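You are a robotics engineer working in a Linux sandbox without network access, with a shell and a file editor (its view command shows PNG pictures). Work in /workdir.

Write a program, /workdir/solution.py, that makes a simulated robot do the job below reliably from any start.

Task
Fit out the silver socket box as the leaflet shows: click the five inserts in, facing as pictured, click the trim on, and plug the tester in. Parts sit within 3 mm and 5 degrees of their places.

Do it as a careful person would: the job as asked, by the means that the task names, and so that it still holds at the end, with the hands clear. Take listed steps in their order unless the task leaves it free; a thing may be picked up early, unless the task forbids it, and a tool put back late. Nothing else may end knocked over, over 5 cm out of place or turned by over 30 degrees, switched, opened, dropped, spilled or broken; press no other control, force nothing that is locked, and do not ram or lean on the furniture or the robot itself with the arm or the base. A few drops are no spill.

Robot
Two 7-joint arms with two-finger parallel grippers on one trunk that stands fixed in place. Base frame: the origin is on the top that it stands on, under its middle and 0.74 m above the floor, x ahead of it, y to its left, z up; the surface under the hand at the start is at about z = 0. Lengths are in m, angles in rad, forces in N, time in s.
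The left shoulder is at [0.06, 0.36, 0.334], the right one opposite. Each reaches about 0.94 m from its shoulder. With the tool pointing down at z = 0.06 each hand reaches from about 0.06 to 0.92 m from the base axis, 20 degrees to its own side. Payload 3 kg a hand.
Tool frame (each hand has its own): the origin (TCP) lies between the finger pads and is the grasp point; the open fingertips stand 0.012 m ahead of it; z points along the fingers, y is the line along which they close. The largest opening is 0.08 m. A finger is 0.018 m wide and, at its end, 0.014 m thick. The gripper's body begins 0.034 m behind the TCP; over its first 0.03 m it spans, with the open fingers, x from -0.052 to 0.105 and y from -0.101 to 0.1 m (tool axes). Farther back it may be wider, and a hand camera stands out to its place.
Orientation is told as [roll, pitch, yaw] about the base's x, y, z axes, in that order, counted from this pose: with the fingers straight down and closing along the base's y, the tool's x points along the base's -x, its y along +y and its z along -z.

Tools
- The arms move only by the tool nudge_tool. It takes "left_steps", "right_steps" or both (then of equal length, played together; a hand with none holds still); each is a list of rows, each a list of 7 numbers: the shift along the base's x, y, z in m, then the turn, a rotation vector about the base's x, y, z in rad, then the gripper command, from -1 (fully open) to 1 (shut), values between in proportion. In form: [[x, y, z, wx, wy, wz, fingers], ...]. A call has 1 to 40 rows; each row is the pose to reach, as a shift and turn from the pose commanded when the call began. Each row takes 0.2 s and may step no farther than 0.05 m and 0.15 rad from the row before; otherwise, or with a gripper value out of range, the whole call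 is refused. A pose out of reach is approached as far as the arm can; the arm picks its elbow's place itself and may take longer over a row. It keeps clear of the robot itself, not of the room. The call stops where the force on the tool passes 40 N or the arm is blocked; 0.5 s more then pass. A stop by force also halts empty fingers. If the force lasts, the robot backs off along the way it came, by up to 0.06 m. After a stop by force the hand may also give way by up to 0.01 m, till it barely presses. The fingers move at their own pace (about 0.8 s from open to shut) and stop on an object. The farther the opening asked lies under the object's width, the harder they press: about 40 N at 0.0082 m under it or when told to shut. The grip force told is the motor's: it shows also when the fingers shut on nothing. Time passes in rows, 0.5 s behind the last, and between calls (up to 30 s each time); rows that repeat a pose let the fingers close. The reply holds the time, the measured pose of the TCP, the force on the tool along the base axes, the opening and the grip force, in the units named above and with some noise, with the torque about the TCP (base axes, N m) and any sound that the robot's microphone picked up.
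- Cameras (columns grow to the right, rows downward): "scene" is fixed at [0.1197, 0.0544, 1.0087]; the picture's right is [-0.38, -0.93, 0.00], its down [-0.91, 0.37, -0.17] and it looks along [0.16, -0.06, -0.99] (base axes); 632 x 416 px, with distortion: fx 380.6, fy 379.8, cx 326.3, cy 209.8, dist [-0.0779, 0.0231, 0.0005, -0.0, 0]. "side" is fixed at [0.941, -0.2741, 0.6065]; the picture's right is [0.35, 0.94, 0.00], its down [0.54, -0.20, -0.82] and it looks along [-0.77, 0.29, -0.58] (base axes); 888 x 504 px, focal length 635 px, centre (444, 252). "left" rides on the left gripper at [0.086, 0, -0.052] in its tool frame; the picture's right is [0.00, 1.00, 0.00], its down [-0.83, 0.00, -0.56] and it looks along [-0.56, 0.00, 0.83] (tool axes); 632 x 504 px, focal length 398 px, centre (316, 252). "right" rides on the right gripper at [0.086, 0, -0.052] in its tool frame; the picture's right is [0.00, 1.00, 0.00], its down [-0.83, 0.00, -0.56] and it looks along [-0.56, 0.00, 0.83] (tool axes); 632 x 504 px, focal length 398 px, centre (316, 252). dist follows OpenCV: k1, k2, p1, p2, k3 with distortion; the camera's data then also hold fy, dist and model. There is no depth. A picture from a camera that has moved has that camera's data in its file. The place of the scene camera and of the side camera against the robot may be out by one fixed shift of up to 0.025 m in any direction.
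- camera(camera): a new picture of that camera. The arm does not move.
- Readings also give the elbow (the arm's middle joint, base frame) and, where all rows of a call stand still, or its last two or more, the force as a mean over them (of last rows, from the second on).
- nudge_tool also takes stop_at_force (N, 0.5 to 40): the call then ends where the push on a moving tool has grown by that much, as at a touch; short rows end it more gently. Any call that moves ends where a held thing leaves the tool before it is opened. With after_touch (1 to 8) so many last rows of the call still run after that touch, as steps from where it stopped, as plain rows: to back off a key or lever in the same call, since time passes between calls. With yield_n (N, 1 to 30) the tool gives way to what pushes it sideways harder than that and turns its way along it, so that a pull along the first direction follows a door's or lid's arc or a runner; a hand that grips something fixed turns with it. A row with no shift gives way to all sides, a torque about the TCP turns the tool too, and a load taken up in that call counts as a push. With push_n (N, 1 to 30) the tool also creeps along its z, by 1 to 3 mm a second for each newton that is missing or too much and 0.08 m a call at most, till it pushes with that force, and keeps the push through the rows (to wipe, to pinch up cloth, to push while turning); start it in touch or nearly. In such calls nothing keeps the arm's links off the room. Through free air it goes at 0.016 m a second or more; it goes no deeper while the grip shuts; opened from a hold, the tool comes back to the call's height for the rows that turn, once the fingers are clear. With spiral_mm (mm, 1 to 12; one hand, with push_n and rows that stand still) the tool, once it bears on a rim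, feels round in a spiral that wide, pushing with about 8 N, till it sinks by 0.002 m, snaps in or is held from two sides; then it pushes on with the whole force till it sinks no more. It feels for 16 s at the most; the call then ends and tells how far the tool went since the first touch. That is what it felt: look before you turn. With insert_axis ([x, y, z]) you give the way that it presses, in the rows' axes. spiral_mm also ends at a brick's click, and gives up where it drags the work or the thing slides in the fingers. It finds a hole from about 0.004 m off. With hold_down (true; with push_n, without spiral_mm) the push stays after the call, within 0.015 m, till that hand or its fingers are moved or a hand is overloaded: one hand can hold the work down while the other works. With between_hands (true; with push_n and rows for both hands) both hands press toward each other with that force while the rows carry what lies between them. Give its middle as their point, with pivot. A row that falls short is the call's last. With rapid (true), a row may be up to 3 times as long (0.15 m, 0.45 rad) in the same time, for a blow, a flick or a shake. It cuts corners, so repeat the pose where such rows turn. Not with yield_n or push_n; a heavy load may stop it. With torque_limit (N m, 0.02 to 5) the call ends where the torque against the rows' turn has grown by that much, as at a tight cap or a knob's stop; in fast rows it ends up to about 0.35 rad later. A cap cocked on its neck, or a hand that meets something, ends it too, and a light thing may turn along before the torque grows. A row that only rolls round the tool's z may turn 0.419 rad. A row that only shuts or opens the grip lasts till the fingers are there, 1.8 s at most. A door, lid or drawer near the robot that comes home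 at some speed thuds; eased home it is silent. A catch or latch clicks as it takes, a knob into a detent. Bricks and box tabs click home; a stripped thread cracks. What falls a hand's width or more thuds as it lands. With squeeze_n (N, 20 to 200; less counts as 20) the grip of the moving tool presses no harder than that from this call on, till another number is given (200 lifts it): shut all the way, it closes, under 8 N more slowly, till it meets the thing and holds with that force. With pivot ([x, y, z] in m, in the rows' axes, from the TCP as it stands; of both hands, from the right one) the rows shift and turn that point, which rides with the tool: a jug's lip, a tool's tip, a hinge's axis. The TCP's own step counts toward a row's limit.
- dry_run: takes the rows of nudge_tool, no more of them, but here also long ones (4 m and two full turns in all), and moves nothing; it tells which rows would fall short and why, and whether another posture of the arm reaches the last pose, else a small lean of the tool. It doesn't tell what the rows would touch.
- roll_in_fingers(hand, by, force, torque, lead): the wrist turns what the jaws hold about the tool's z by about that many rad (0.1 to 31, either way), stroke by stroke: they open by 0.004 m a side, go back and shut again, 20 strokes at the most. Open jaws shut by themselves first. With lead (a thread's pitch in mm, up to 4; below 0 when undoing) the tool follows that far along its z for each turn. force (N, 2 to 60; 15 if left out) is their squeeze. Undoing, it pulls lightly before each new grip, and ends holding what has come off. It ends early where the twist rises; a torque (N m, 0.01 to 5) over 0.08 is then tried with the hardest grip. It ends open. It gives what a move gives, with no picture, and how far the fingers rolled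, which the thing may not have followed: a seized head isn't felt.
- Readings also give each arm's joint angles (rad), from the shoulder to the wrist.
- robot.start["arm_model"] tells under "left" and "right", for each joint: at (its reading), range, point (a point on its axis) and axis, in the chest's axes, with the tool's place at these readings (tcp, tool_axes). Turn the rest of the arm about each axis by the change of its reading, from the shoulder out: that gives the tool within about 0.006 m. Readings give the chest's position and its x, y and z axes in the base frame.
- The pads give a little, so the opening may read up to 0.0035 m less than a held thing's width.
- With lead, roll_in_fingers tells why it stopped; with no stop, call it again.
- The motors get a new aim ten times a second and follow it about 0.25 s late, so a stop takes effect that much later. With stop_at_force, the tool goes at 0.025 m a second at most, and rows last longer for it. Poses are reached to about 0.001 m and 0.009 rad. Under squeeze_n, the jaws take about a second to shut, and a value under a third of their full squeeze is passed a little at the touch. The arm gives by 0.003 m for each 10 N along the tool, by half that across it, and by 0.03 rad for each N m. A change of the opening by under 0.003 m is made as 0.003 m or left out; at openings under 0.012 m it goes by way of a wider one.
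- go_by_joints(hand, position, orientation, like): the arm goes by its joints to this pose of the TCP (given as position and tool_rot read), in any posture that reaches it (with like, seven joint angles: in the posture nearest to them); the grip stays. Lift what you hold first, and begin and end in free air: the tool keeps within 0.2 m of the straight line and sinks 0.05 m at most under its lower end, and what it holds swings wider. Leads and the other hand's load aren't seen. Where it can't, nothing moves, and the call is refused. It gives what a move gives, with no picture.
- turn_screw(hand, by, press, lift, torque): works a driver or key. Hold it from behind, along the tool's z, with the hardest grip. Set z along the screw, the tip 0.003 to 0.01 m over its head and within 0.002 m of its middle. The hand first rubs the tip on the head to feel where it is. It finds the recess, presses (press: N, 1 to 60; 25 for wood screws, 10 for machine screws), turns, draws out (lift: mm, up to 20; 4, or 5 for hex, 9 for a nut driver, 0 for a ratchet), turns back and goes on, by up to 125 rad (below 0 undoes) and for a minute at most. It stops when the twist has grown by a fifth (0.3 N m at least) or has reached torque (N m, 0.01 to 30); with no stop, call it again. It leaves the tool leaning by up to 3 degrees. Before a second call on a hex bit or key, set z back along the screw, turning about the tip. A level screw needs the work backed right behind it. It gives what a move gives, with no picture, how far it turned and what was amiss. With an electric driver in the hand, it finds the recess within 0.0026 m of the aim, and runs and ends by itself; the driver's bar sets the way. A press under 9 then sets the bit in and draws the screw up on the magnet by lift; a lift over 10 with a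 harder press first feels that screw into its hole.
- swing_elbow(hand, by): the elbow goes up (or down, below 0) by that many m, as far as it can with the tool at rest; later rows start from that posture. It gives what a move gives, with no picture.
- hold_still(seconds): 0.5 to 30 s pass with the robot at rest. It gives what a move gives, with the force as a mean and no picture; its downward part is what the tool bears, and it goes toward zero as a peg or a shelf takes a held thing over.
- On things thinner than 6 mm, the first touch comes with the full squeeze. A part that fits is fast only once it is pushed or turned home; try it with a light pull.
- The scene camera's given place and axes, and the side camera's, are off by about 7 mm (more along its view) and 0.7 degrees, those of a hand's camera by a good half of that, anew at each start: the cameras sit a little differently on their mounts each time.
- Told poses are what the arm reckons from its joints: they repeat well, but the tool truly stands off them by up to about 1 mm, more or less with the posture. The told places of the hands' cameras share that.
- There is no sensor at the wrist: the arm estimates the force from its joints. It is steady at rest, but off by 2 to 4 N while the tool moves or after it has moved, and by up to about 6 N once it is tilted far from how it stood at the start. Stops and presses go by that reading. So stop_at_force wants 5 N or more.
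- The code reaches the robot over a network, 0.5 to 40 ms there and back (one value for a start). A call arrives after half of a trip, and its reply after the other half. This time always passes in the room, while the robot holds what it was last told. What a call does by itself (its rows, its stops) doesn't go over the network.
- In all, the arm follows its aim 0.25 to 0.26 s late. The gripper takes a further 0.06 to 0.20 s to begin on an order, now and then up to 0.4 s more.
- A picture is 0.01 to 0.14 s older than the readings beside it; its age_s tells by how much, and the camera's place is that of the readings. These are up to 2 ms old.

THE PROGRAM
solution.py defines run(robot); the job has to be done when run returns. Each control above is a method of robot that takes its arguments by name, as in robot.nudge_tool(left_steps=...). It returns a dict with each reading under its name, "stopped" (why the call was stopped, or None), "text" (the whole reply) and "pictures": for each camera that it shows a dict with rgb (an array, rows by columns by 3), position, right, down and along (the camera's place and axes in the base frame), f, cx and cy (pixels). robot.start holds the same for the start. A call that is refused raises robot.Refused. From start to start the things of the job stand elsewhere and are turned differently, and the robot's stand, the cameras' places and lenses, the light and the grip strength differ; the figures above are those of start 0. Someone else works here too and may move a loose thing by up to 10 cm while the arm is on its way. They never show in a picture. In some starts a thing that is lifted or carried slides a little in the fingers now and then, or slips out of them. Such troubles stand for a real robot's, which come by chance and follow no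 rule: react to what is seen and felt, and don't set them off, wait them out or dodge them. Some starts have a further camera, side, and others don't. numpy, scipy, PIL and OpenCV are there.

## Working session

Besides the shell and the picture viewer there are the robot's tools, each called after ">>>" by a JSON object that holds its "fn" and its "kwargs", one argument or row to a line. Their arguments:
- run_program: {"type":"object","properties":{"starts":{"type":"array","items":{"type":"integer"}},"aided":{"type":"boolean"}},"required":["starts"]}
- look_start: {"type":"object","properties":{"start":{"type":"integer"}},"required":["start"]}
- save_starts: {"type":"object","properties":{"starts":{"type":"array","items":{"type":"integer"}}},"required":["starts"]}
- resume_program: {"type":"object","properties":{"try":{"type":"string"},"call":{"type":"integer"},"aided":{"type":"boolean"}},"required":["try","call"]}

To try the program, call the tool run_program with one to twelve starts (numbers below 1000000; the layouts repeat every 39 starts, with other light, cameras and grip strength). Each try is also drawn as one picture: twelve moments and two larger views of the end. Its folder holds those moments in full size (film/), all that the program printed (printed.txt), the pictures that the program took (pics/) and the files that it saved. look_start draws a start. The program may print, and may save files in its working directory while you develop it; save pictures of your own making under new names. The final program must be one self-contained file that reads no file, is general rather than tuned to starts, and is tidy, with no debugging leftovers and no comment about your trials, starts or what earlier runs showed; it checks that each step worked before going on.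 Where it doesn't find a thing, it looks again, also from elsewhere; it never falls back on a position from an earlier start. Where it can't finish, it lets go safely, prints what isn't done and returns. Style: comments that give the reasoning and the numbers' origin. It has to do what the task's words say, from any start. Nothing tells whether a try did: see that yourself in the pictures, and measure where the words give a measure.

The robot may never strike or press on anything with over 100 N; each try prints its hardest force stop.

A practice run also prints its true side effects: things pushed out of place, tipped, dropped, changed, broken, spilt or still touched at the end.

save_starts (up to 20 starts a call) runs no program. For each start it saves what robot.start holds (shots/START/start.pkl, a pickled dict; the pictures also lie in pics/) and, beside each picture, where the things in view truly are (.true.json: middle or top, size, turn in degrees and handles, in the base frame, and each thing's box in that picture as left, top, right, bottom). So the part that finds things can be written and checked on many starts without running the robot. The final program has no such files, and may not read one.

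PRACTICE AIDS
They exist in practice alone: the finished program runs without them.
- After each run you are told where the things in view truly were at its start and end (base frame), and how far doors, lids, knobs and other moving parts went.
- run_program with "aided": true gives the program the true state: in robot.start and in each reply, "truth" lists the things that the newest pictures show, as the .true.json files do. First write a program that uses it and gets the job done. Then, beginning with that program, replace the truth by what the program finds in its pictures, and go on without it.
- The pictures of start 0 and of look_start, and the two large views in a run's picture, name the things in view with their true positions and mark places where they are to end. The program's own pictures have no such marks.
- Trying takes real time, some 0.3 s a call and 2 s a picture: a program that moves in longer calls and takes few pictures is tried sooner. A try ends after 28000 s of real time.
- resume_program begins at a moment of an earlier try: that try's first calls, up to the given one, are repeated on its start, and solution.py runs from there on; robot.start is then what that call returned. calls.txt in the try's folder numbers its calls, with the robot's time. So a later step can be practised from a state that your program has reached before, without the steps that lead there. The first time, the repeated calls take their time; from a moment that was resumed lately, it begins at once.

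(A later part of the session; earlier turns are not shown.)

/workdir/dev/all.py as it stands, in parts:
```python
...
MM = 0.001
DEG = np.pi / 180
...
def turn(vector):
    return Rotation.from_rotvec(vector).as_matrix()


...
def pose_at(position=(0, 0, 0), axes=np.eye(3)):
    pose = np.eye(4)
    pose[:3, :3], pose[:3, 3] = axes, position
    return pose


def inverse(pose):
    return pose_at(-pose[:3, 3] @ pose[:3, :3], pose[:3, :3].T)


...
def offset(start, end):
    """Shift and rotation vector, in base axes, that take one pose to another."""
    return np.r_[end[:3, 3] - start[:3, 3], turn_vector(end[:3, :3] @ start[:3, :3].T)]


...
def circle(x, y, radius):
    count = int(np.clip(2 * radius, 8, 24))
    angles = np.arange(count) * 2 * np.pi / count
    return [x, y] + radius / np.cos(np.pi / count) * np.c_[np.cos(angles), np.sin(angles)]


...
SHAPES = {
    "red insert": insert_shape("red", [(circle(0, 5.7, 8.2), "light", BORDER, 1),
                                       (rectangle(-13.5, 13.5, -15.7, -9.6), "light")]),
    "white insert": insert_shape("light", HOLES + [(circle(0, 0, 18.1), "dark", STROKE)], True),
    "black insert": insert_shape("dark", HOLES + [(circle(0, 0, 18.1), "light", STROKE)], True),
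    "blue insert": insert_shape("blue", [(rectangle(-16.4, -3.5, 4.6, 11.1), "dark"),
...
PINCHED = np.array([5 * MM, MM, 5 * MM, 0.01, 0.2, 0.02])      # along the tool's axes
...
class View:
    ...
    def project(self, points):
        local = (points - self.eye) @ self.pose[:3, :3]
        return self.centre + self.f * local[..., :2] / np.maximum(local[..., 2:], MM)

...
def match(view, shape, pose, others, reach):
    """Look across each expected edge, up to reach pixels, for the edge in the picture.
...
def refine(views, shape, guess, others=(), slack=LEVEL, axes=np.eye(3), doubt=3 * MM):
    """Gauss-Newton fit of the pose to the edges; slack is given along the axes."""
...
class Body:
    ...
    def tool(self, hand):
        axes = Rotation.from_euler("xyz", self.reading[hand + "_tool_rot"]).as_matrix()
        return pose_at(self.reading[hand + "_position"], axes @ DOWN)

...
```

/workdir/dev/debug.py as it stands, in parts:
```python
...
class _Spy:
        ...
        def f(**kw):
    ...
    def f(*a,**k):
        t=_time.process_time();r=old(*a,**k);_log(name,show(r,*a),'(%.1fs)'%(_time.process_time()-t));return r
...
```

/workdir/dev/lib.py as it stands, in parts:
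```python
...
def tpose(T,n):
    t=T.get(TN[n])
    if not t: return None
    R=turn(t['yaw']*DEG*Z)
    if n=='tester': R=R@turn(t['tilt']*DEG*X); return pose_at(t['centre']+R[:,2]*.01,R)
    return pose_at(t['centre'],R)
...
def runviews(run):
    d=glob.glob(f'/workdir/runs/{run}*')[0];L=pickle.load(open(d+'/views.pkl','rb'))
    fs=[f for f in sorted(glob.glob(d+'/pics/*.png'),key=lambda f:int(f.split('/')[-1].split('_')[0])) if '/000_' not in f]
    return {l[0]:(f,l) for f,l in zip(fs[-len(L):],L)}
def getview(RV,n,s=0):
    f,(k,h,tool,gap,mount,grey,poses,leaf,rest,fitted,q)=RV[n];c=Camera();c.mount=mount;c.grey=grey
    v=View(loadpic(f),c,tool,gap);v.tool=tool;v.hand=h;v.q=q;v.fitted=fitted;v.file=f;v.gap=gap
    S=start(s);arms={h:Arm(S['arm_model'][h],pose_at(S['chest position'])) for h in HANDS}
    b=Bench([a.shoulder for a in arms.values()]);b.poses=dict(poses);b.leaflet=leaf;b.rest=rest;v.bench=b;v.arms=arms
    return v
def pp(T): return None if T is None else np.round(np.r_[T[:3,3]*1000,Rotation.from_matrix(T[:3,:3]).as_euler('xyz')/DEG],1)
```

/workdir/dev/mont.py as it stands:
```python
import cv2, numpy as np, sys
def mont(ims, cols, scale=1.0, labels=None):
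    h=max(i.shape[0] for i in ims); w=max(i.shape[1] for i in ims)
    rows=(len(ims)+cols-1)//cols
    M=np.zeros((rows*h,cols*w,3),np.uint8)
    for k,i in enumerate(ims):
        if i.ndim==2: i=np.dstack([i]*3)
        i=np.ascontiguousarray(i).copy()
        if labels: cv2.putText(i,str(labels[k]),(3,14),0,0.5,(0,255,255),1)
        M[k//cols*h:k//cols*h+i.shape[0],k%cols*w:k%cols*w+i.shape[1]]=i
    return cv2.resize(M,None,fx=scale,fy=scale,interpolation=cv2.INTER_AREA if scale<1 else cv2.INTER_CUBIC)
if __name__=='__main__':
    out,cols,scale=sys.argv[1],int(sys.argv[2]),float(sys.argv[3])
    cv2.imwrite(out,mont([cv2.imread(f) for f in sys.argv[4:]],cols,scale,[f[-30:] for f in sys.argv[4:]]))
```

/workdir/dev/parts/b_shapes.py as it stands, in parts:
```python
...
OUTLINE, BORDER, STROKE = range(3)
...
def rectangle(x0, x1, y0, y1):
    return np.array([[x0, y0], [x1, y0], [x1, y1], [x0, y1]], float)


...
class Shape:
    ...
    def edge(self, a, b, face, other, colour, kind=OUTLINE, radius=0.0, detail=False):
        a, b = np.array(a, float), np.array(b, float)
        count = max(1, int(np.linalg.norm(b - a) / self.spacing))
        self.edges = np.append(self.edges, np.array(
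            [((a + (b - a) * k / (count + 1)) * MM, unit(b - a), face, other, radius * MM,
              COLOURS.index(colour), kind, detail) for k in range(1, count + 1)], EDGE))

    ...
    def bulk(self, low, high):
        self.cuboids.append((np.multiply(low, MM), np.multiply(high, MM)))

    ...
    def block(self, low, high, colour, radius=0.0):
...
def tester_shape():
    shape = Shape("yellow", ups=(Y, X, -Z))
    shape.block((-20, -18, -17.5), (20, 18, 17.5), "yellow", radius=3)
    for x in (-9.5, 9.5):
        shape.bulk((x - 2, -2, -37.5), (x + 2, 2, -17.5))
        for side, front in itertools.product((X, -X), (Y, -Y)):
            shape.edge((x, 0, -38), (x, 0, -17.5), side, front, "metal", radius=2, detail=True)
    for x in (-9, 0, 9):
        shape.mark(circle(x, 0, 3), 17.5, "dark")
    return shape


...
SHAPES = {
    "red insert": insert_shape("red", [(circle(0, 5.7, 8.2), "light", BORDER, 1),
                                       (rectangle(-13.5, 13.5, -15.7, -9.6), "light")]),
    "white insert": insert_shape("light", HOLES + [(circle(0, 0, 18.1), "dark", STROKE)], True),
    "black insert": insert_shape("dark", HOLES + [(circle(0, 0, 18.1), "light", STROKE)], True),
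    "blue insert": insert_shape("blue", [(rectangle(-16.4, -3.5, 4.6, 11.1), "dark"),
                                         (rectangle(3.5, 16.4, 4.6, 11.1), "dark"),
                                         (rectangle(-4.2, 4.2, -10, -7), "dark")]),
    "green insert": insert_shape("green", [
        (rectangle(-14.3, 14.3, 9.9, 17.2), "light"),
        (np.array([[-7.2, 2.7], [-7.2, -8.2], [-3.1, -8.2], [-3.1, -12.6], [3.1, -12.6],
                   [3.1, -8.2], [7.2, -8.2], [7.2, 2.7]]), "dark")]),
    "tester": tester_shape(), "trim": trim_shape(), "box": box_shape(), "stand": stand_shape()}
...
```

```bash
cd /workdir && cat dev/debug.py dev/lib.py dev/lg.sh dev/t2.py; ls runs dev
```

```text
# ---- DEBUG ONLY
import time as _time, traceback as _tb, pickle as _pk
np.set_printoptions(precision=1,suppress=True,linewidth=220)
_LOG=open('log.txt','w');_S={'n':0,'truth':{}}
def _log(*a): print(*a,file=_LOG,flush=True)
def _p(T): return None if T is None else np.r_[T[:3,3]*1000,Rotation.from_matrix(T[:3,:3]).as_euler('xyz')/DEG]
def _o(a,b): return offset(a,b)*np.repeat([1000,1/DEG],3)
class _Spy:
    def __init__(s,r): s.r=r;s.start=r.start;s.Refused=r.Refused
    def __getattr__(s,k):
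        def f(**kw):
            try: r=getattr(s.r,k)(**kw)
            except s.r.Refused as e: _log('   REFUSED',k,e);raise
            _S['n']+=1
            h=kw.get('hand') or kw.get('camera') or ('left' if 'left_steps' in kw else 'right')
            if k in('camera','dry_run'): _log('  #%d'%_S['n'],k,h)
            else: _log('  #%d t%.0f'%(_S['n'],r['t']),k[:5],h[0],np.array(r[h+'_position'])*1000,np.array(r[h+'_tool_rot'])/DEG,'F',np.array(r[h+'_wrist_force']),'gap %.1f'%(r[h+'_finger_gap']*1000),r['stopped'] or '',('HEARD '+r['heard']) if 'heard' in r else '', ('dq %.2f'%np.abs(np.array(kw['like'])-r[h+'_joint angles']).max()) if 'like' in kw else '')
            for t in r.get('truth',[]):
                old=_S['truth'].get(t['name']);new=(*t['centre'],t['yaw'],t['tilt'])
                if old!=new: _log('       true',t['name'],new)
                _S['truth'][t['name']]=new
            return r
        return f
def _wrap(owner,name,show):
    old=getattr(owner,name) if owner else globals()[name]
    def f(*a,**k):
        t=_time.process_time();r=old(*a,**k);_log(name,show(r,*a),'(%.1fs)'%(_time.process_time()-t));return r
    setattr(owner,name,f) if owner else globals().__setitem__(name,f)
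_nm=lambda sh:[k for k,v in SHAPES.items() if v is sh][0]
_wrap(None,'find',lambda r,n,v,o,th,*a:f'{n} {th} {r.score:.2f} {_p(r.pose)}')
_wrap(None,'refit',lambda r,v,sh,p,o:f'{_nm(sh)} {r.score:.2f} {_p(r.pose)} d{_o(p,r.pose)}')
_wrap(None,'find_held',lambda r,v,sh,t,h:f'{_nm(sh)} {r.score:.2f} d{_o(inverse(h),inverse(t)@r.pose)}')
_wrap(None,'find_leaflet',lambda r,v:f'{r.score:.2f} {_p(r.pose)}')
_wrap(None,'calibrate',lambda r,v,b:f'{len(v)} {r.score:.2f} {_p(r.pose)} mount {_p(v[0].camera.mount)}')
_wrap(Planner,'next_move',lambda r,s,n,*a:f'{n} '+('NONE' if r is None else f'{r.hand} take {_p(s.bench.poses[getattr(r,"name",n)]@r.grip.hold)} goal {_p(r.goal.pose)} slack {r.goal.slack} open {r.grip.opening:.3f}'))
_wrap(Fitter,'aimed',lambda r,s,n,g,*a:f'{_o(g.pose,r.pose)}')
_pic=Body.picture
def _picture(s,h):
    v=_pic(s,h);_S.setdefault('views',[]).append((_S['n'],h,s.tool(h),s.gap(h),v.camera.mount,v.camera.grey,dict(_S['f'].bench.poses),_S['f'].bench.leaflet,_S['f'].bench.rest,list(_S['f'].fitted),{k:s.joints(k) for k in HANDS}));return v
Body.picture=_picture
_init=Fitter.__init__
def _i(s,r): _init(s,r);_S['f']=s
Fitter.__init__=_i
_ti=Trouble.__init__
def _t(s,*a): _ti(s,*a);_log('TROUBLE',*a)
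Trouble.__init__=_t
_fit=Fitter.fit
def _f(s,n): _log('=====',n);return _fit(s,n)
Fitter.fit=_f
_run=run
def run(robot):
    try: _run(_Spy(robot))
    except Exception: _log(_tb.format_exc());raise
    finally: _pk.dump(_S.get('views'),open('views.pkl','wb'))
from common import *
import glob as _g
exec(compile(''.join(open(f).read() for f in sorted(_g.glob('/workdir/dev/parts/*.py'))),'/workdir/dev/all.py','exec'))
open('/workdir/dev/all.py','w').write(''.join(open(f).read() for f in sorted(_g.glob('/workdir/dev/parts/*.py'))))
CAM=pose_at(CAMERA_AT,turn(turn_vector(np.array([[0,1,0],[-.8268,0,-.5625],CAMERA_ALONG]).T)))
def mkview(f,cam,gap=.08):
    p=loadpic(f);told=pose_at(p['position'],turn(turn_vector(np.array([p['right'],p['down'],p['along']]).T)))
    v=View(p,cam,told@inverse(CAM),gap);v.raw=p['rgb'];v.file=f;return v
TN={'red insert':'red breaker insert','white insert':'white socket insert','black insert':'black socket insert','blue insert':'blue charger insert','green insert':'green network insert','tester':'yellow socket tester','trim':'black trim frame','stand':'tester stand'}
def tpose(T,n):
    t=T.get(TN[n])
    if not t: return None
    R=turn(t['yaw']*DEG*Z)
    if n=='tester': R=R@turn(t['tilt']*DEG*X); return pose_at(t['centre']+R[:,2]*.01,R)
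    return pose_at(t['centre'],R)
def err(n,a,b):
    o=min([offset(b@pose_at(axes=turn(k*np.pi*Z)),a) for k in range(1+SHAPES[n].twofold)],key=lambda o:np.linalg.norm(o[3:]))
    return np.round(np.r_[o[:3]*1000,o[3:]/DEG],1)
def draw(v,items,k=2,crop=None,others=()):
    im=cv2.resize(np.clip(v.rgb[:,:,::-1]*150,0,255).astype(np.uint8),None,fx=k,fy=k,interpolation=cv2.INTER_CUBIC)
    for n,p in items:
        m=match(v,SHAPES[n],p,others,3)
        for uv,mi,tr in zip(v.project(m.edges['point']),m.miss,m.trust):
            cv2.circle(im,tuple(((uv+.5)*k-.5).round().astype(int).tolist()),1,(0,255,0) if tr>.5 and abs(mi)<1 else (0,255,255) if tr>.5 else (255,0,255),-1)
    if crop is not None:
        c=((v.project(items[0][1][:3,3])+.5)*k);im=cv2.getRectSubPix(im,(crop,crop),tuple(c.tolist()))
    return im[::-1,::-1]
def runviews(run):
    d=glob.glob(f'/workdir/runs/{run}*')[0];L=pickle.load(open(d+'/views.pkl','rb'))
    fs=[f for f in sorted(glob.glob(d+'/pics/*.png'),key=lambda f:int(f.split('/')[-1].split('_')[0])) if '/000_' not in f]
    return {l[0]:(f,l) for f,l in zip(fs[-len(L):],L)}
def getview(RV,n,s=0):
    f,(k,h,tool,gap,mount,grey,poses,leaf,rest,fitted,q)=RV[n];c=Camera();c.mount=mount;c.grey=grey
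    v=View(loadpic(f),c,tool,gap);v.tool=tool;v.hand=h;v.q=q;v.fitted=fitted;v.file=f;v.gap=gap
    S=start(s);arms={h:Arm(S['arm_model'][h],pose_at(S['chest position'])) for h in HANDS}
    b=Bench([a.shoulder for a in arms.values()]);b.poses=dict(poses);b.leaflet=leaf;b.rest=rest;v.bench=b;v.arms=arms
    return v
def pp(T): return None if T is None else np.round(np.r_[T[:3,3]*1000,Rotation.from_matrix(T[:3,:3]).as_euler('xyz')/DEG],1)
#!/bin/sh
# lg.sh run [from-pattern]: condensed log
awk -v p="${2:-.}" '$0~p{on=1} on' /workdir/runs/$1*/log.txt | grep -v '^       true \|go_by.*  dq 0.0\| camera ' | sed 's/stopped in row \([0-9]*\) ([a-z]* hand): the force on the tool changed.*tool got/TOUCH r\1/; s/; the commanded pose is now the measured one//; s/  */ /g; s/(0.[0-9]s)//' | cut -c1-170
from lib import *
import time
BOX={0:(.3,-.025),1:(.3,.075),2:(.25,.025),3:(.3,-.025),4:(.3,.125),5:(.25,.175),6:(.3,-.025),7:(.3,.075),8:(.3,-.025),9:(.3,.025),10:(.3,-.125),11:(.3,-.025),12:(.3,.075),13:(.25,.125),14:(.3,-.025),15:(.3,-.025),16:(.25,.025),17:(.3,-.025),18:(.3,.075),19:(.3,.075),20:(.3,-.025),21:(.25,.025),22:(.3,.125),23:(.25,.025),24:(.3,-.025),25:(.3,.175),26:(.3,.075),27:(.3,-.125)}
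def world(s):
    S=start(s);T=truth(s)
    arms={h:Arm(S['arm_model'][h],pose_at(S['chest position'])) for h in HANDS}
    b=Bench([a.shoulder for a in arms.values()])
    b.poses={n:tpose(T,n) for n in TN if tpose(T,n) is not None}
    b.poses['box']=pose_at([*BOX[s],BOX_TOP],FACING)
    b.poses.setdefault('stand',pose_at([BOX[s][0]-.055,BOX[s][1]-.22,.0125],FACING))
    t=T['socket box leaflet'];R=turn(t['yaw']*DEG*Z);b.leaflet=pose_at(np.r_[t['centre'][:2],0]-R[:,1]*.0965,R)
    b.rest=shifted(b.poses['trim'],-.016*Z)
    return arms,b,Planner(arms,b)
if __name__=='__main__':
  for s in map(int,sys.argv[1:]):
    arms,b,P=world(s);now={h:PARK for h in HANDS};o=[];t00=time.time()
    for n in [*INSERTS,'trim','tester']:
        w=n[:4]+':'
        for k in range(3):
            p=P.next_move(n,now,[])
            if not p: w+='NONE';break
            jp=P.joint_path(p.hand,now[p.hand],p.posture,.08)
            w+='%s%.0f/%.0f%s%s '%(p.hand[0],lean_of(b.poses[n]@p.grip.hold)/DEG,lean_of(p.goal.pose@p.grip.hold)/DEG,'' if p.grip.opening-p.grip.width>.009 else 'tight','NOPATH' if jp is None else '+'*(len(jp)-1))
            b.poses[n]=p.goal.pose
            if p.goal.slack: break
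        b.poses[n]=b.seat(n);o.append(w)
    print(s,*o,'%.0fs'%(time.time()-t00),flush=True)
dev:
all.py
base0.py
build.sh
cal0.pkl
common.py
debug.py
dims.py
exp1.py
exp2.py
exp_head.py
exp_tilt.py
kin0.py
lg.sh
lib.py
mont.py
o1.txt
o2.txt
parts
survey_prog.py
t1.py
t2.py
t3.py

runs:
003_start0
004_start10
005_start1
005_start11
005_start12
005_start2
005_start3
005_start5
005_start6
005_start9
006_start0
007_start0
008_start0
009_start0
010_start1
011_start1
012_start1
013_start1
014_start1
015_start1
016_start1
017_start1
```

```bash
cd /workdir && dev/lg.sh 017 '===== tester' | head -70; cat dev/common.py; cat dev/t3.py
```

```text
===== tester
next_move tester right take [ 425.1 -246.8 19.7 179.9 -55. 103. ] goal [299.9 126.4 67.6 -0. -0. -89.8] slack 0.006 open 0.056 
refit stand 0.92 [ 241.5 -142.9 10.8 0. -0. 89.6] d[-3.4 4.7 -1.5 -0. -0. -0.5] 
refit tester 0.86 [ 421.7 -241.7 14.6 90. -0. 11.3] d[-2.4 0.7 -3.3 0. 0. -1.6] 
 #313 t496 nudge r [ 439.2 -306.3 62.5] [ 0.1 54.9 -76.9] F [-0.7 0.5 0.8] gap 55.7 
 #314 t498 nudge r [ 427.9 -273.9 36.4] [ 0. 55. -78.9] F [-1. 0.2 0.7] gap 55.7 
 #315 t501 nudge r [ 421.8 -246.2 16.8] [ 0. 55. -78.9] F [-0.9 -0.1 0.5] gap 55.7 
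 #316 t502 nudge r [ 422.7 -246.2 16.7] [ -0.1 55.1 -78.8] F [-1.2 -0.4 -0.7] gap 40.0 
find_held tester 0.65 d[ 2.1 -1.5 -3.4 -0.7 -11.6 -0.1] 
 #318 t504 nudge r [ 426.6 -269. 87.8] [ -0.1 55.2 -78.8] F [ 0.5 -0.5 -0.5] gap 40.0 
find_held tester 0.78 d[ 1.1 -0.1 -1.5 0.2 1.5 0. ] 
 #320 t512 nudge r [344.2 -19.4 99.7] [-0.4 4.3 84.9] F [-0.2 0.3 -2. ] gap 40.0 
 #321 t517 nudge r [296.3 125. 106.9] [ -0.2 -24.7 -179.9] F [-0.2 0.6 -1.5] gap 40.0 
find_held tester 0.78 d[ 0.2 0.4 0.1 -0.2 0.3 -0. ] 
aimed [-0.1 1. 0.7 -0. -0. -0.1] 
 #323 t519 nudge r [295.9 125.8 93.1] [ -0.7 -25.3 -179.8] F [ 0.3 0.1 -1.3] gap 40.0 
find_held tester 0.80 d[-0.1 0. 0.1 -0.1 0.1 -0.3] 
aimed [ 0.1 0.9 0.6 -0. -0. -0.1] 
 #325 t521 nudge r [296. 126. 91.9] [ -0.7 -25.3 -179.8] F [-0.1 1. -0.8] gap 40.0 TOUCH r7 
 #326 t522 nudge r [295.7 126. 97.5] [ -0.6 -25.8 179.7] F [ 1.1 -0.5 -2. ] gap 40.0 
find_held tester 0.80 d[-0.1 0.2 0. -0.1 -0. 0. ] 
aimed [ 0.1 0.8 0.5 -0. -0. -0.1] 
 #328 t523 nudge r [295.9 126.3 93.6] [ -0.7 -25.3 179.7] F [-0.1 1.1 -0.9] gap 40.0 
find_held tester 0.80 d[ 0.5 -0. -0.5 -0.1 0.2 -0.2] 
aimed [ 0.4 0.9 0.8 -0. -0. -0.1] 
 #330 t525 nudge r [296.3 126.2 91.7] [ -0.2 -25.3 179.4] F [ 0.8 -0.4 -1.1] gap 40.0 TOUCH r7 
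 #331 t526 nudge r [295.6 125.8 98.2] [ -0.7 -25.3 179.2] F [ 0.3 0. -1.3] gap 40.0 
find_held tester 0.81 d[-0.2 -0.1 -0.1 0.1 -0.1 -0.1] 
aimed [ 0.1 0.7 0.7 -0. -0. -0.1] 
 #333 t527 nudge r [296.9 126.7 92.6] [ -0.8 -25.3 179.7] F [ 0.8 0.4 -1.7] gap 40.0 
find_held tester 0.79 d[-0.1 -0.1 0.4 -0.1 0.2 0.1] 
aimed [ 0.2 0.7 0.6 -0. -0. -0.1] 
 #335 t528 nudge r [296.8 126.6 92.6] [ -0.8 -25.3 179.7] F [ 0.9 0.3 -1.7] gap 40.0 
 #336 t528 nudge r [296.8 125.8 92.4] [ -0.7 -25.3 179.2] F [ 0.4 0.6 -2.1] gap 40.0 
 #337 t529 nudge r [295.4 125.8 92.4] [ -0.7 -25.8 179.7] F [ 0.5 0.6 -1.3] gap 40.0 
 #338 t530 nudge r [296.9 126. 92.6] [ -0.3 -25.4 179.1] F [ 0.4 0.3 -2.6] gap 40.0 
 #339 t531 nudge r [296.6 125.9 92.9] [ -0.3 -25.5 179.2] F [ 1.1 0.8 -2.9] gap 40.0 
 #340 t532 nudge r [297. 125.7 91.5] [ 0. -25.5 179. ] F [ 0.9 0.2 -0.8] gap 40.0 TOUCH r6 
 #341 t533 nudge r [296.6 126.1 97.9] [ -0.9 -25.5 179.4] F [-0.2 -0.6 -2.5] gap 40.0 
find_held tester 0.79 d[-0.1 -0.2 -0.1 -0.1 -0.3 -0.1] 
aimed [-0.1 1.4 0.9 -0. -0. -0.1] 
 #343 t534 nudge r [294.8 126.7 94. ] [ -0.9 -25.5 179.4] F [ 0.2 0.6 -1.2] gap 40.0 
find_held tester 0.80 d[-0.2 0.1 0.6 -0.1 -0.1 0.2] 
aimed [-0. 0.9 0.5 -0. -0. -0.1] 
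 #345 t535 nudge r [294.8 126.7 93.9] [ -0.9 -25.5 179.9] F [ 0.5 0.2 -1.5] gap 40.0 
 #346 t536 nudge r [295.6 125.7 93.4] [ -0.9 -25. 179.4] F [ 0.8 0.7 -1.9] gap 40.0 
 #347 t538 nudge r [295.7 126.2 91.5] [ -0.7 -25. 179.3] F [-0.5 -0.2 -0.7] gap 40.0 TOUCH r7 
 #348 t539 nudge r [295.8 125.6 98. ] [ -0.6 -25.5 179.7] F [-0.6 0.2 -2.6] gap 40.0 
find_held tester 0.80 d[-0. -0.1 -0.5 0.2 -0.2 0.1] 
aimed [ 0. 0.8 0.6 -0. -0. -0.1] 
 #350 t540 nudge r [295.1 127.1 92.7] [ -0.7 -25. 179.8] F [-0.7 0.6 -0.9] gap 40.0 
find_held tester 0.79 d[ 0.1 0.2 0. -0. -0. 0.1] 
aimed [ 0.2 1.1 0.6 -0. -0. -0.1] 
 #352 t541 nudge r [296.1 127.2 92.7] [ -0.7 -25. 179.8] F [-1.1 1. -1.2] gap 40.0 
 #353 t543 nudge r [296.5 127. 91.5] [ -0.7 -25. 179.7] F [-0.1 1. -0.4] gap 40.0 TOUCH r7 
 #354 t544 nudge r [296. 126.8 98. ] [ -0.7 -24.5 179.7] F [-0.1 0.3 -1.9] gap 40.0 
find_held tester 0.80 d[ 0.1 0.2 -0.2 -0. 0.3 -0.2] 
aimed [ 0.2 0.7 0.9 -0. -0. -0.1] 
 #356 t545 nudge r [295.9 125.1 93. ] [ -0.7 -25. 179.7] F [-0.1 0.3 -1. ] gap 40.0 
find_held tester 0.80 d[-0.2 0.1 0.1 -0.1 -0.1 -0.1] 
aimed [ 0.1 0.7 0.6 -0. -0. -0.1] 
 #358 t545 nudge r [296.1 125. 92.9] [ -0.6 -25.6 179.1] F [-0.6 0.5 -0.9] gap 40.0 
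 #359 t546 nudge r [296. 124.8 92.8] [ -1.2 -25.1 179.4] F [-1.1 0.3 -1.2] gap 40.0 
 #360 t547 nudge r [295.8 126.1 92.7] [ -0.7 -25. 179.7] F [-0.1 1.5 -2.5] gap 40.0 
 #361 t548 nudge r [295.9 126. 92.8] [ -0.7 -25. 179.7] F [-0.2 1.5 -2.3] gap 40.0 
 #362 t548 nudge r [296. 125.1 93.6] [ -0.7 -25.1 179.1] F [ 0.6 0.9 -1.7] gap 40.0 
 #363 t549 nudge r [296.7 125.1 93.3] [ -0.7 -25.1 179.2] F [-0.3 0.3 -2.1] gap 40.0 
 #364 t551 nudge r [296.4 125.5 91.6] [ -0.3 -25. 178.9] F [ 0. 0.4 -1.2] gap 40.0 TOUCH r7 
 #365 t552 nudge r [296.5 125. 98.2] [ -0.8 -25. 179.7] F [-0.3 1. -1.8] gap 40.0 
TROUBLE it does not enter its seat
import json,pickle,glob,numpy as np,cv2,sys
sys.path.insert(0,'/workdir/dev'); sys.path.insert(0,'/workdir')
from mont import mont
def truth(s):
    T={}
    for f in glob.glob(f'/workdir/shots/{s}/pics/*.true.json'):
        for t in json.load(open(f))['things']: T[t['name']]=t
    return T
def start(s): return pickle.load(open(f'/workdir/shots/{s}/start.pkl','rb'))
def loadpic(png):
    d=json.load(open(png[:-4]+'.json'))
    for k in ('position','right','down','along','dist'):
        if k in d: d[k]=np.array(d[k],float)
    d['rgb']=cv2.imread(png)[:,:,::-1].copy()
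    return d
def proj(p,P):
    P=np.asarray(P,float)-p['position']
    x=P@p['right'];y=P@p['down'];z=np.maximum(P@p['along'],1e-4)
    x=x/z;y=y/z
    if 'dist' in p:
        k1,k2,p1,p2,k3=p['dist'];r=x*x+y*y;g=1+k1*r+k2*r*r+k3*r**3
        x,y=x*g+2*p1*x*y+p2*(r+2*x*x),y*g+p1*(r+2*y*y)+2*p2*x*y
    return np.stack([p['cx']+p['f']*x,p['cy']+p.get('fy',p['f'])*y],-1)
def rect(p,o,u,v,w,h,res):
    a,b=np.meshgrid((np.arange(int(w/res))+.5)*res-w/2,(np.arange(int(h/res))+.5)*res-h/2)
    P=np.array(o)+a[...,None]*np.array(u)+b[...,None]*np.array(v)
    m=proj(p,P).astype(np.float32)
    return cv2.remap(p['rgb'],m[...,0],m[...,1],cv2.INTER_CUBIC)
def ray(p,uv):
    if 'dist' in p:
        K=np.array([[p['f'],0,p['cx']],[0,p['fy'],p['cy']],[0,0,1]])
        x,y=cv2.undistortPoints(np.array([[uv]],float),K,p['dist'])[0,0]
    else: x,y=(uv[0]-p['cx'])/p['f'],(uv[1]-p['cy'])/p['f']
    d=p['along']+x*p['right']+y*p['down']; return d/np.linalg.norm(d)
def onz(p,uv,z):
    d=ray(p,uv); return p['position']+d*(z-p['position'][2])/d[2]
def tri(obs):
    A=np.zeros((3,3));b=np.zeros(3)
    for p,uv in obs:
        d=ray(p,uv);M=np.eye(3)-np.outer(d,d);A+=M;b+=M@p['position']
    return np.linalg.solve(A,b)
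np.set_printoptions(precision=4,suppress=True,linewidth=200)
from lib import *
RV=runviews('017');ims=[]
import re
L=open(glob.glob('../runs/017*/log.txt')[0]).read()
held=[(int(a),b) for a,b in re.findall(r'#(\d+) camera \w+\n(?:       true.*\n)*find_held ([a-z ]+) 0',L)]
print(held[:45])
def face(v,pose,o,u,w,size=.052):
    p=dict(rgb=np.clip(255*(np.clip(v.rgb,0,9)/1.8)**.7,0,255).astype(np.uint8),position=v.eye,right=v.pose[:3,0],down=v.pose[:3,1],along=v.pose[:3,2],f=v.f,cx=v.centre[0],cy=v.centre[1])
    im=rect(p,transform(pose,np.array([o]))[0],pose[:3,:3]@u,pose[:3,:3]@w,size,size,.0001)
    for k in range(10,520,50): im[k,:8]=im[:8,k]=(255,0,0);im[k,257:263]=im[257:263,k]=(0,255,255)
    return im[:,:,::-1]
for n in ('red insert','blue insert','green insert','white insert','black insert'):
    k=[a for a,b in held if b==n][0];v=getview(RV,k,1);f=refine([v],SHAPES[n],v.bench.poses[n],(),PINCHED,v.tool[:3,:3])
    ims.append(face(v,f.pose,[0,0,.019],X,-Y))
v=getview(RV,312,1);ims.append(draw(v,[('tester',v.bench.poses['tester'])],3,520))
cv2.imwrite('../v/a.png',np.vstack([np.hstack(ims[:3]),np.hstack(ims[3:])]))
```

```bash
cd /workdir && awk '/===== tester/{on=1} on' runs/017*/log.txt | grep -v 'true [^y]' | sed -n 1,40p | cut -c1-160; cat > dev/t3.py <<'E'
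from lib import *
RV=runviews('017');ims=[]
for k in (312,317,319,324):
    v=getview(RV,k,1);ims.append(cv2.imread(v.file)[::-1,::-1])
cv2.imwrite('../v/a.png',np.vstack([np.hstack(ims[:2]),np.hstack(ims[2:])]))
E
cd dev && python t3.py
```

```text
===== tester
next_move tester right take [ 425.1 -246.8   19.7  179.9  -55.   103. ] goal [299.9 126.4  67.6  -0.   -0.  -89.8] slack 0.006 open 0.056 (0.2s)
  #311 t494 go_by r [ 439.2 -306.2   62.5] [  0.1  54.9 -76.9] F [-0.6  0.6  0.7] gap 79.8   dq 0.02
  #312 camera right
refit stand 0.92 [ 241.5 -142.9   10.8    0.    -0.    89.6] d[-3.4  4.7 -1.5 -0.  -0.  -0.5] (0.0s)
refit tester 0.86 [ 421.7 -241.7   14.6   90.    -0.    11.3] d[-2.4  0.7 -3.3  0.   0.  -1.6] (0.1s)
  #313 t496 nudge r [ 439.2 -306.3   62.5] [  0.1  54.9 -76.9] F [-0.7  0.5  0.8] gap 55.7   
  #314 t498 nudge r [ 427.9 -273.9   36.4] [  0.   55.  -78.9] F [-1.   0.2  0.7] gap 55.7   
  #315 t501 nudge r [ 421.8 -246.2   16.8] [  0.   55.  -78.9] F [-0.9 -0.1  0.5] gap 55.7   
  #316 t502 nudge r [ 422.7 -246.2   16.7] [ -0.1  55.1 -78.8] F [-1.2 -0.4 -0.7] gap 40.0   
       true yellow socket tester (0.419, -0.231, 0.018, 11.0, 90)
  #317 camera right
find_held tester 0.65 d[  2.1  -1.5  -3.4  -0.7 -11.6  -0.1] (0.2s)
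  #318 t504 nudge r [ 426.6 -269.    87.8] [ -0.1  55.2 -78.8] F [ 0.5 -0.5 -0.5] gap 40.0   
       true yellow socket tester (0.423, -0.254, 0.089, 11.0, 90)
  #319 camera right
find_held tester 0.78 d[ 1.1 -0.1 -1.5  0.2  1.5  0. ] (0.0s)
  #320 t512 nudge r [344.2 -19.4  99.7] [-0.4  4.3 84.9] F [-0.2  0.3 -2. ] gap 40.0   
       true yellow socket tester (0.343, -0.03, 0.089, 175.0, 39)
  #321 t517 nudge r [296.3 125.  106.9] [  -0.2  -24.7 -179.9] F [-0.2  0.6 -1.5] gap 40.0   
       true yellow socket tester (0.3, 0.125, 0.093, -90.0, 10)
  #322 camera right
find_held tester 0.78 d[ 0.2  0.4  0.1 -0.2  0.3 -0. ] (0.0s)
aimed [-0.1  1.   0.7 -0.  -0.  -0.1] (0.0s)
  #323 t519 nudge r [295.9 125.8  93.1] [  -0.7  -25.3 -179.8] F [ 0.3  0.1 -1.3] gap 40.0   
       true yellow socket tester (0.299, 0.126, 0.079, -90.0, 10)
  #324 camera right
find_held tester 0.80 d[-0.1  0.   0.1 -0.1  0.1 -0.3] (0.0s)
aimed [ 0.1  0.9  0.6 -0.  -0.  -0.1] (0.0s)
  #325 t521 nudge r [296.  126.   91.9] [  -0.7  -25.3 -179.8] F [-0.1  1.  -0.8] gap 40.0 stopped in row 7 (right hand): the force on the tool changed by as mu
       true yellow socket tester (0.299, 0.126, 0.078, -90.0, 10)
  #326 t522 nudge r [295.7 126.   97.5] [ -0.6 -25.8 179.7] F [ 1.1 -0.5 -2. ] gap 40.0   
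       true yellow socket tester (0.299, 0.126, 0.083, -91.0, 9)
  #327 camera right
find_held tester 0.80 d[-0.1  0.2  0.  -0.1 -0.   0. ] (0.0s)
aimed [ 0.1  0.8  0.5 -0.  -0.  -0.1] (0.0s)
  #328 t523 nudge r [295.9 126.3  93.6] [ -0.7 -25.3 179.7] F [-0.1  1.1 -0.9] gap 40.0   
       true yellow socket tester (0.299, 0.127, 0.079, -91.0, 10)
  #329 camera right
find_held tester 0.80 d[ 0.5 -0.  -0.5 -0.1  0.2 -0.2] (0.0s)
```

View /workdir/v/a.png

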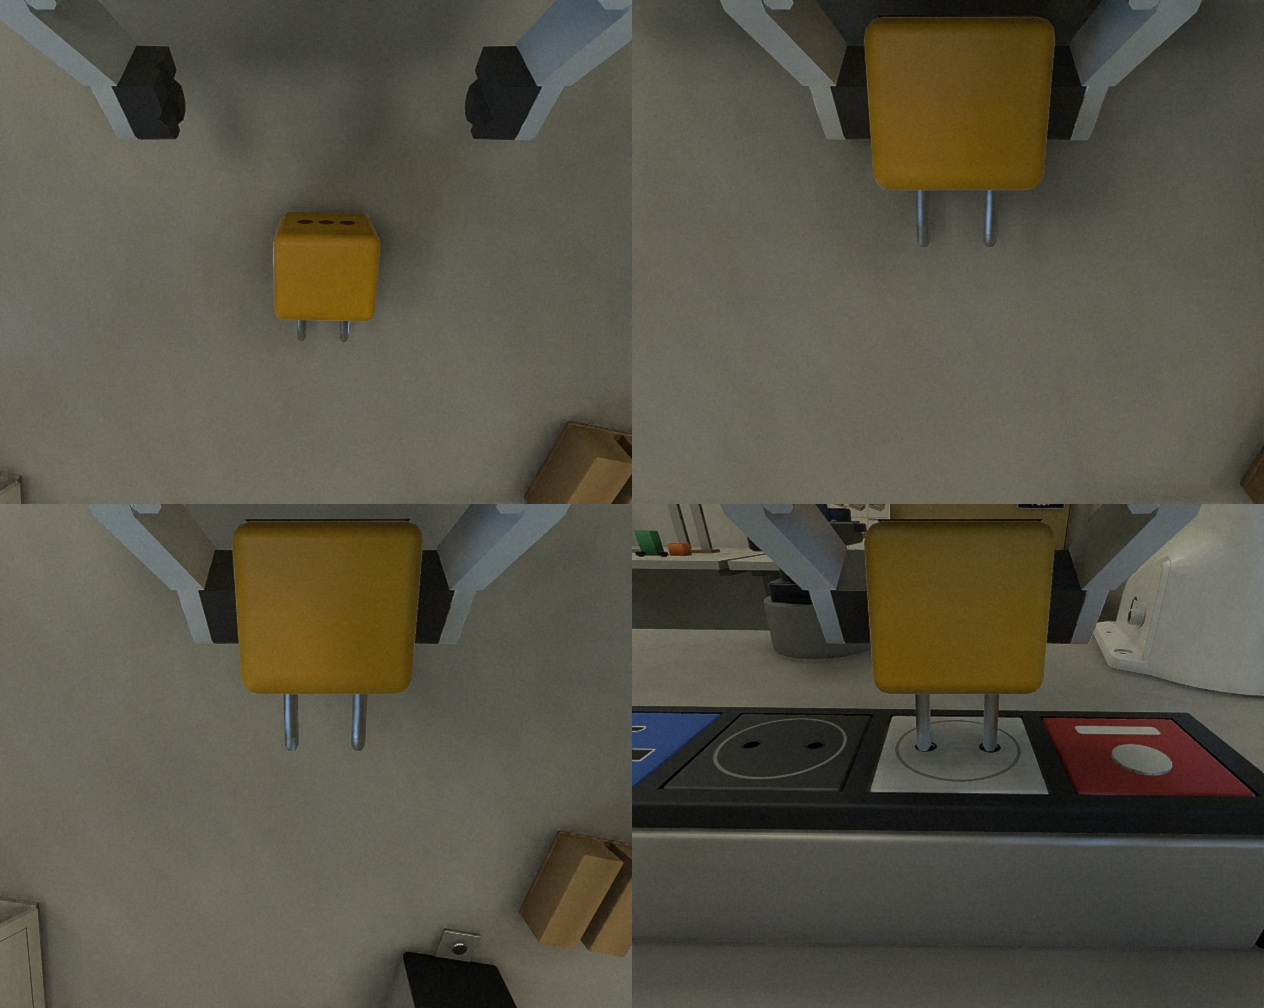

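```bash
cd /workdir/dev && cat > t3.py <<'E'
from lib import *
RV=runviews('017');ims=[]
def over(v,n,p,k=4,size=(900,1000),others=(),c=None):
    im=cv2.resize(np.clip(255*(np.clip(v.rgb[:,:,::-1],0,9)/1.6)**.8,0,255).astype(np.uint8),None,fx=k,fy=k,interpolation=cv2.INTER_CUBIC)
    m=match(v,SHAPES[n],p,others,3)
    for uv in v.project(m.edges['point']): cv2.circle(im,tuple(((uv+.5)*k-.5).round().astype(int).tolist()),1,(255,0,255),-1)
    c=((v.project(m.edges['point']).mean(0)+.5)*k);return cv2.getRectSubPix(im,size,tuple(c.tolist()))[::-1,::-1]
if __name__=='__main__':
    T={'yellow socket tester':dict(centre=np.array([.419,-.231,.018]),yaw=11.2,tilt=90)}
    p=tpose(T,'tester');print(pp(p))
    for k,z in ((312,6),(317,4)):
        v=getview(RV,k,1);f=refine([v],SHAPES['tester'],p,(),np.array([.01,.01,1e-5,1e-5,1e-5,.1]));print(f.score,pp(f.pose))
        ims.append(over(v,'tester',f.pose,z,(850,1050)))
    cv2.imwrite('../v/a.png',np.hstack(ims))
E
python t3.py
```

```text
[ 420.9 -240.8   18.    90.     0.    11.2]
0.8462023419176002 [ 421.9 -242.6   18.    90.    -0.    11.2]
0.6819378104665393 [ 420.5 -241.8   18.    90.     0.    11.3]
```

View /workdir/v/a.png

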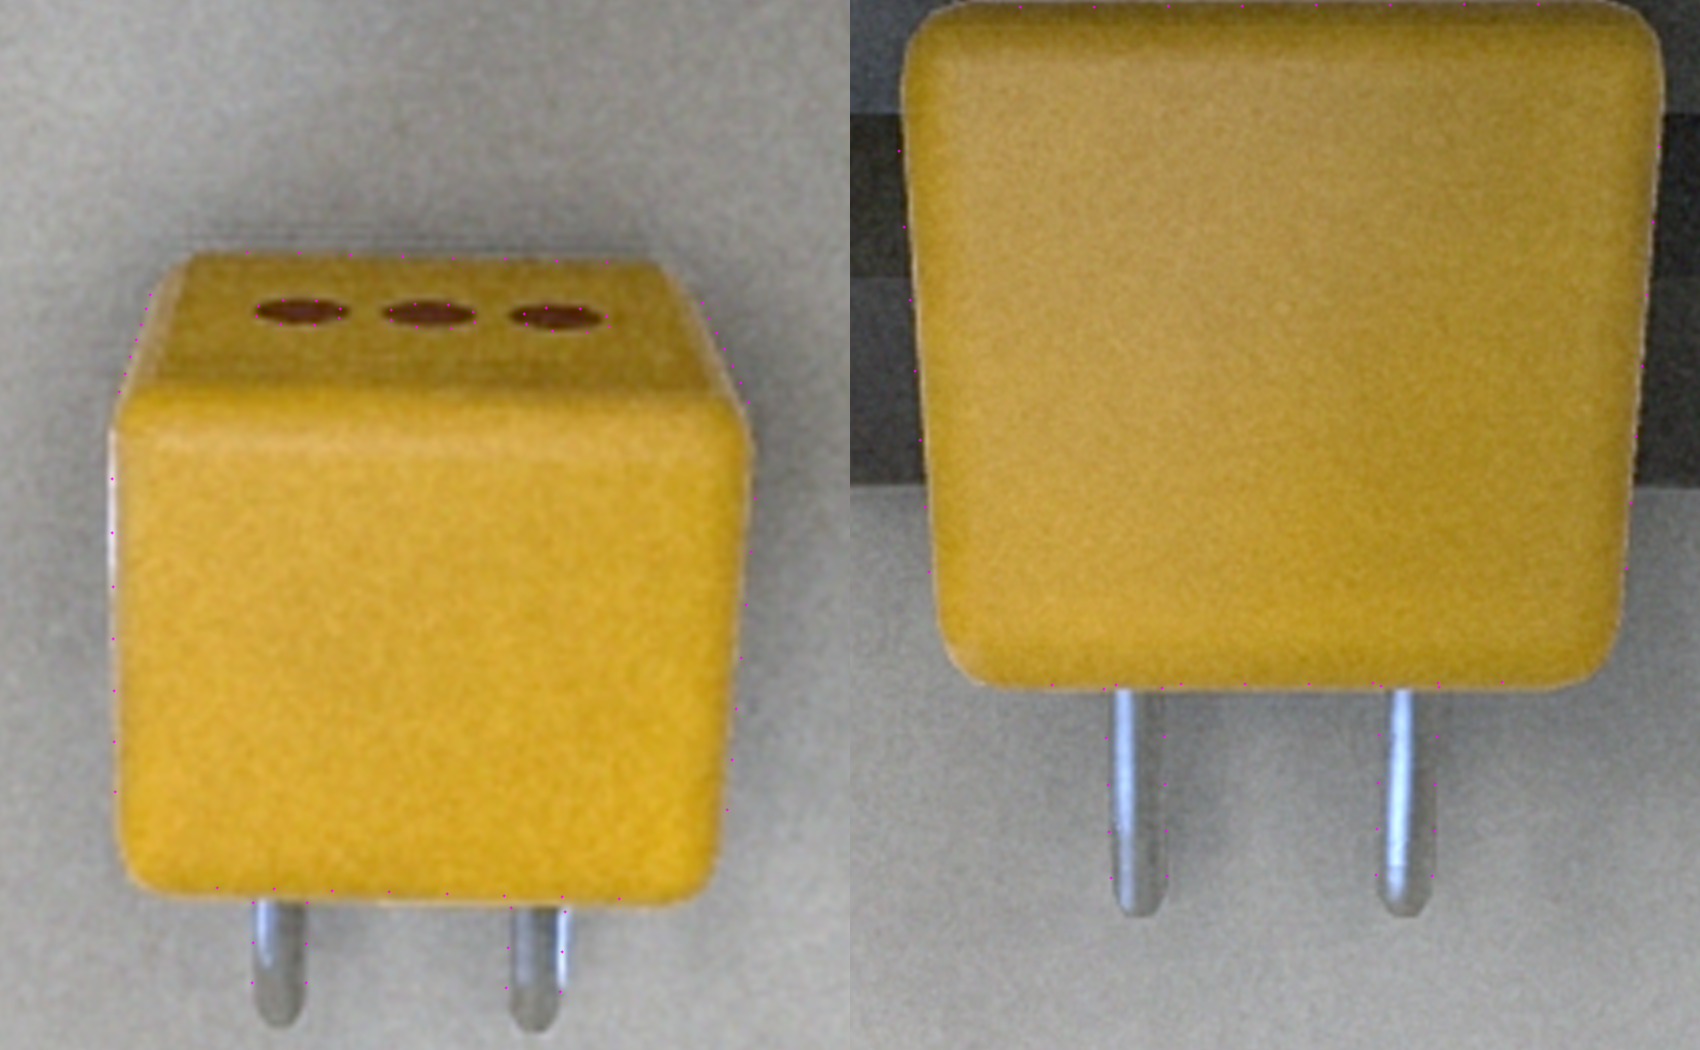

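```bash
cd /workdir/dev && python - <<'E'
import re
p='parts/b_shapes.py';s=open(p).read()
s=s.replace('''    shape.block((-20, -18, -17.5), (20, 18, 17.5), "yellow", radius=3)
    for x in (-9.5, 9.5):
        shape.bulk((x - 2, -2, -37.5), (x + 2, 2, -17.5))
        for side, front in itertools.product((X, -X), (Y, -Y)):
            shape.edge((x, 0, -38), (x, 0, -17.5), side, front, "metal", radius=2, detail=True)
''','''    shape.block((-20, -18, -17.5), (20, 18, 17.5), "yellow", radius=4)
    for x in (-9.5, 9.5):
        shape.bulk((x - 2, -2, -37.5), (x + 2, 2, -17.5))
        for side, front in itertools.product((X, -X), (Y, -Y)):
            shape.edge((x, 0, -38), (x, 0, -17.5), side, front, "metal", radius=2, detail=True)
        # Where the tips end tells best how the tester leans, so they count threefold.
        for side in (X, -X, Y, -Y) * 3:
            tip, along = np.array([x, 0, -35.5]), np.cross(side, Z)
            shape.edge(tip - along, tip + along, -Z, side, "metal", radius=2, detail=True)
''')
s=s.replace('''[(circle(0, 5.7, 8.2), "light", BORDER, 1),
                                       (rectangle(-13.5, 13.5, -15.7, -9.6), "light")]''','''[(circle(0, 6, 8), "light", BORDER, 1),
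                                       (rectangle(-13.6, 13.6, -15.4, -9.9), "light")]''')
s=s.replace('''[(rectangle(-16.4, -3.5, 4.6, 11.1), "dark"),
                                         (rectangle(3.5, 16.4, 4.6, 11.1), "dark"),
                                         (rectangle(-4.2, 4.2, -10, -7), "dark")]''','''[(rectangle(-16.3, -3.7, 4.4, 10.2), "dark"),
                                         (rectangle(3.7, 16.3, 4.4, 10.2), "dark"),
                                         (rectangle(-4.1, 4.1, -10.4, -7.5), "dark")]''')
s=s.replace('''        (rectangle(-14.3, 14.3, 9.9, 17.2), "light"),
        (np.array([[-7.2, 2.7], [-7.2, -8.2], [-3.1, -8.2], [-3.1, -12.6], [3.1, -12.6],
                   [3.1, -8.2], [7.2, -8.2], [7.2, 2.7]]), "dark")]),''','''        (rectangle(-14.1, 14.1, 9.8, 17.3), "light"),
        (np.array([[-7.1, 2.7], [-7.1, -9], [-3.1, -9], [-3.1, -13.2], [3.1, -13.2],
                   [3.1, -9], [7.1, -9], [7.1, 2.7]]), "dark")]),''')
open(p,'w').write(s)
E
cat > t4.py <<'E'
from t3 import *
import re
L=open(glob.glob('../runs/017*/log.txt')[0]).read()
held=[(int(a),b) for a,b in re.findall(r'#(\d+) camera \w+\n(?:       true.*\n)*find_held ([a-z ]+) 0',L)]
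v=getview(RV,317,1);T={'yellow socket tester':dict(centre=np.array([.419,-.231,.018]),yaw=11.2,tilt=90)}
p=tpose(T,'tester');p=refine([v],SHAPES['tester'],p,(),np.array([.01,.01,1e-5,1e-5,1e-5,.1])).pose
H=inverse(v.tool)@p;print(pp(H))
for k in (317,319,322,324,327,329):
    v=getview(RV,k,1)
    for sw in (0,-.1,.1):
        f=refine([v],SHAPES['tester'],v.tool@pose_at(axes=turn(sw*Y))@H,(),PINCHED,v.tool[:3,:3])
        f=refine([v],SHAPES['tester'],f.pose,(),PINCHED,v.tool[:3,:3],MM)
        print(k,sw,'%.2f'%f.score,np.round(offset(H,inverse(v.tool)@f.pose)*np.repeat([1000,1/DEG],3),2))
E
python t4.py
```

```text
[   3.8   -1.5    3.2 -145.1    0.2   90. ]
317 0 0.75 [ 1.35 -0.24 -1.22 -0.74 -1.51 -0.41]
317 -0.1 0.77 [-0.04 -0.08  0.48  0.17 -0.73  0.31]
317 0.1 0.74 [-0.3  -0.05  0.14  0.03  1.13  0.23]
319 0 0.82 [ 1.12  0.11 -1.61 -0.8  -1.53 -0.62]
319 -0.1 0.82 [-0.66  0.15 -0.63  0.62 -5.16  0.58]
319 0.1 0.80 [-0.58  0.29 -0.21  0.04  1.28  0.04]
322 0 0.92 [ 1.07  0.5  -1.25 -0.65 -1.38 -0.14]
322 -0.1 0.91 [ 0.01  0.62  0.05 -0.12 -0.74  0.25]
322 0.1 0.92 [-0.1   0.62 -0.3  -0.17  0.55  0.22]
324 0 0.92 [ 0.92  0.53 -1.15 -0.28 -1.46  0.08]
324 -0.1 0.92 [ 0.9   0.6  -1.14  0.01 -1.44  0.31]
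324 0.1 0.91 [-0.53  0.53  0.05 -0.07  0.95  0.37]
327 0 0.82 [ 1.11  0.77 -0.51 -0.64  1.83 -0.02]
327 -0.1 0.80 [-0.03  0.86  0.93 -0.29  2.44  0.24]
327 0.1 0.83 [ 0.61  0.93 -0.09 -0.29  2.67  0.02]
329 0 0.90 [ 1.41  0.79 -1.22  0.    0.59  0.65]
329 -0.1 0.90 [ 0.16  0.75 -0.19 -0.19 -0.53  0.26]
329 0.1 0.90 [ 1.23  0.65 -1.06 -0.34  0.88  0.54]
```

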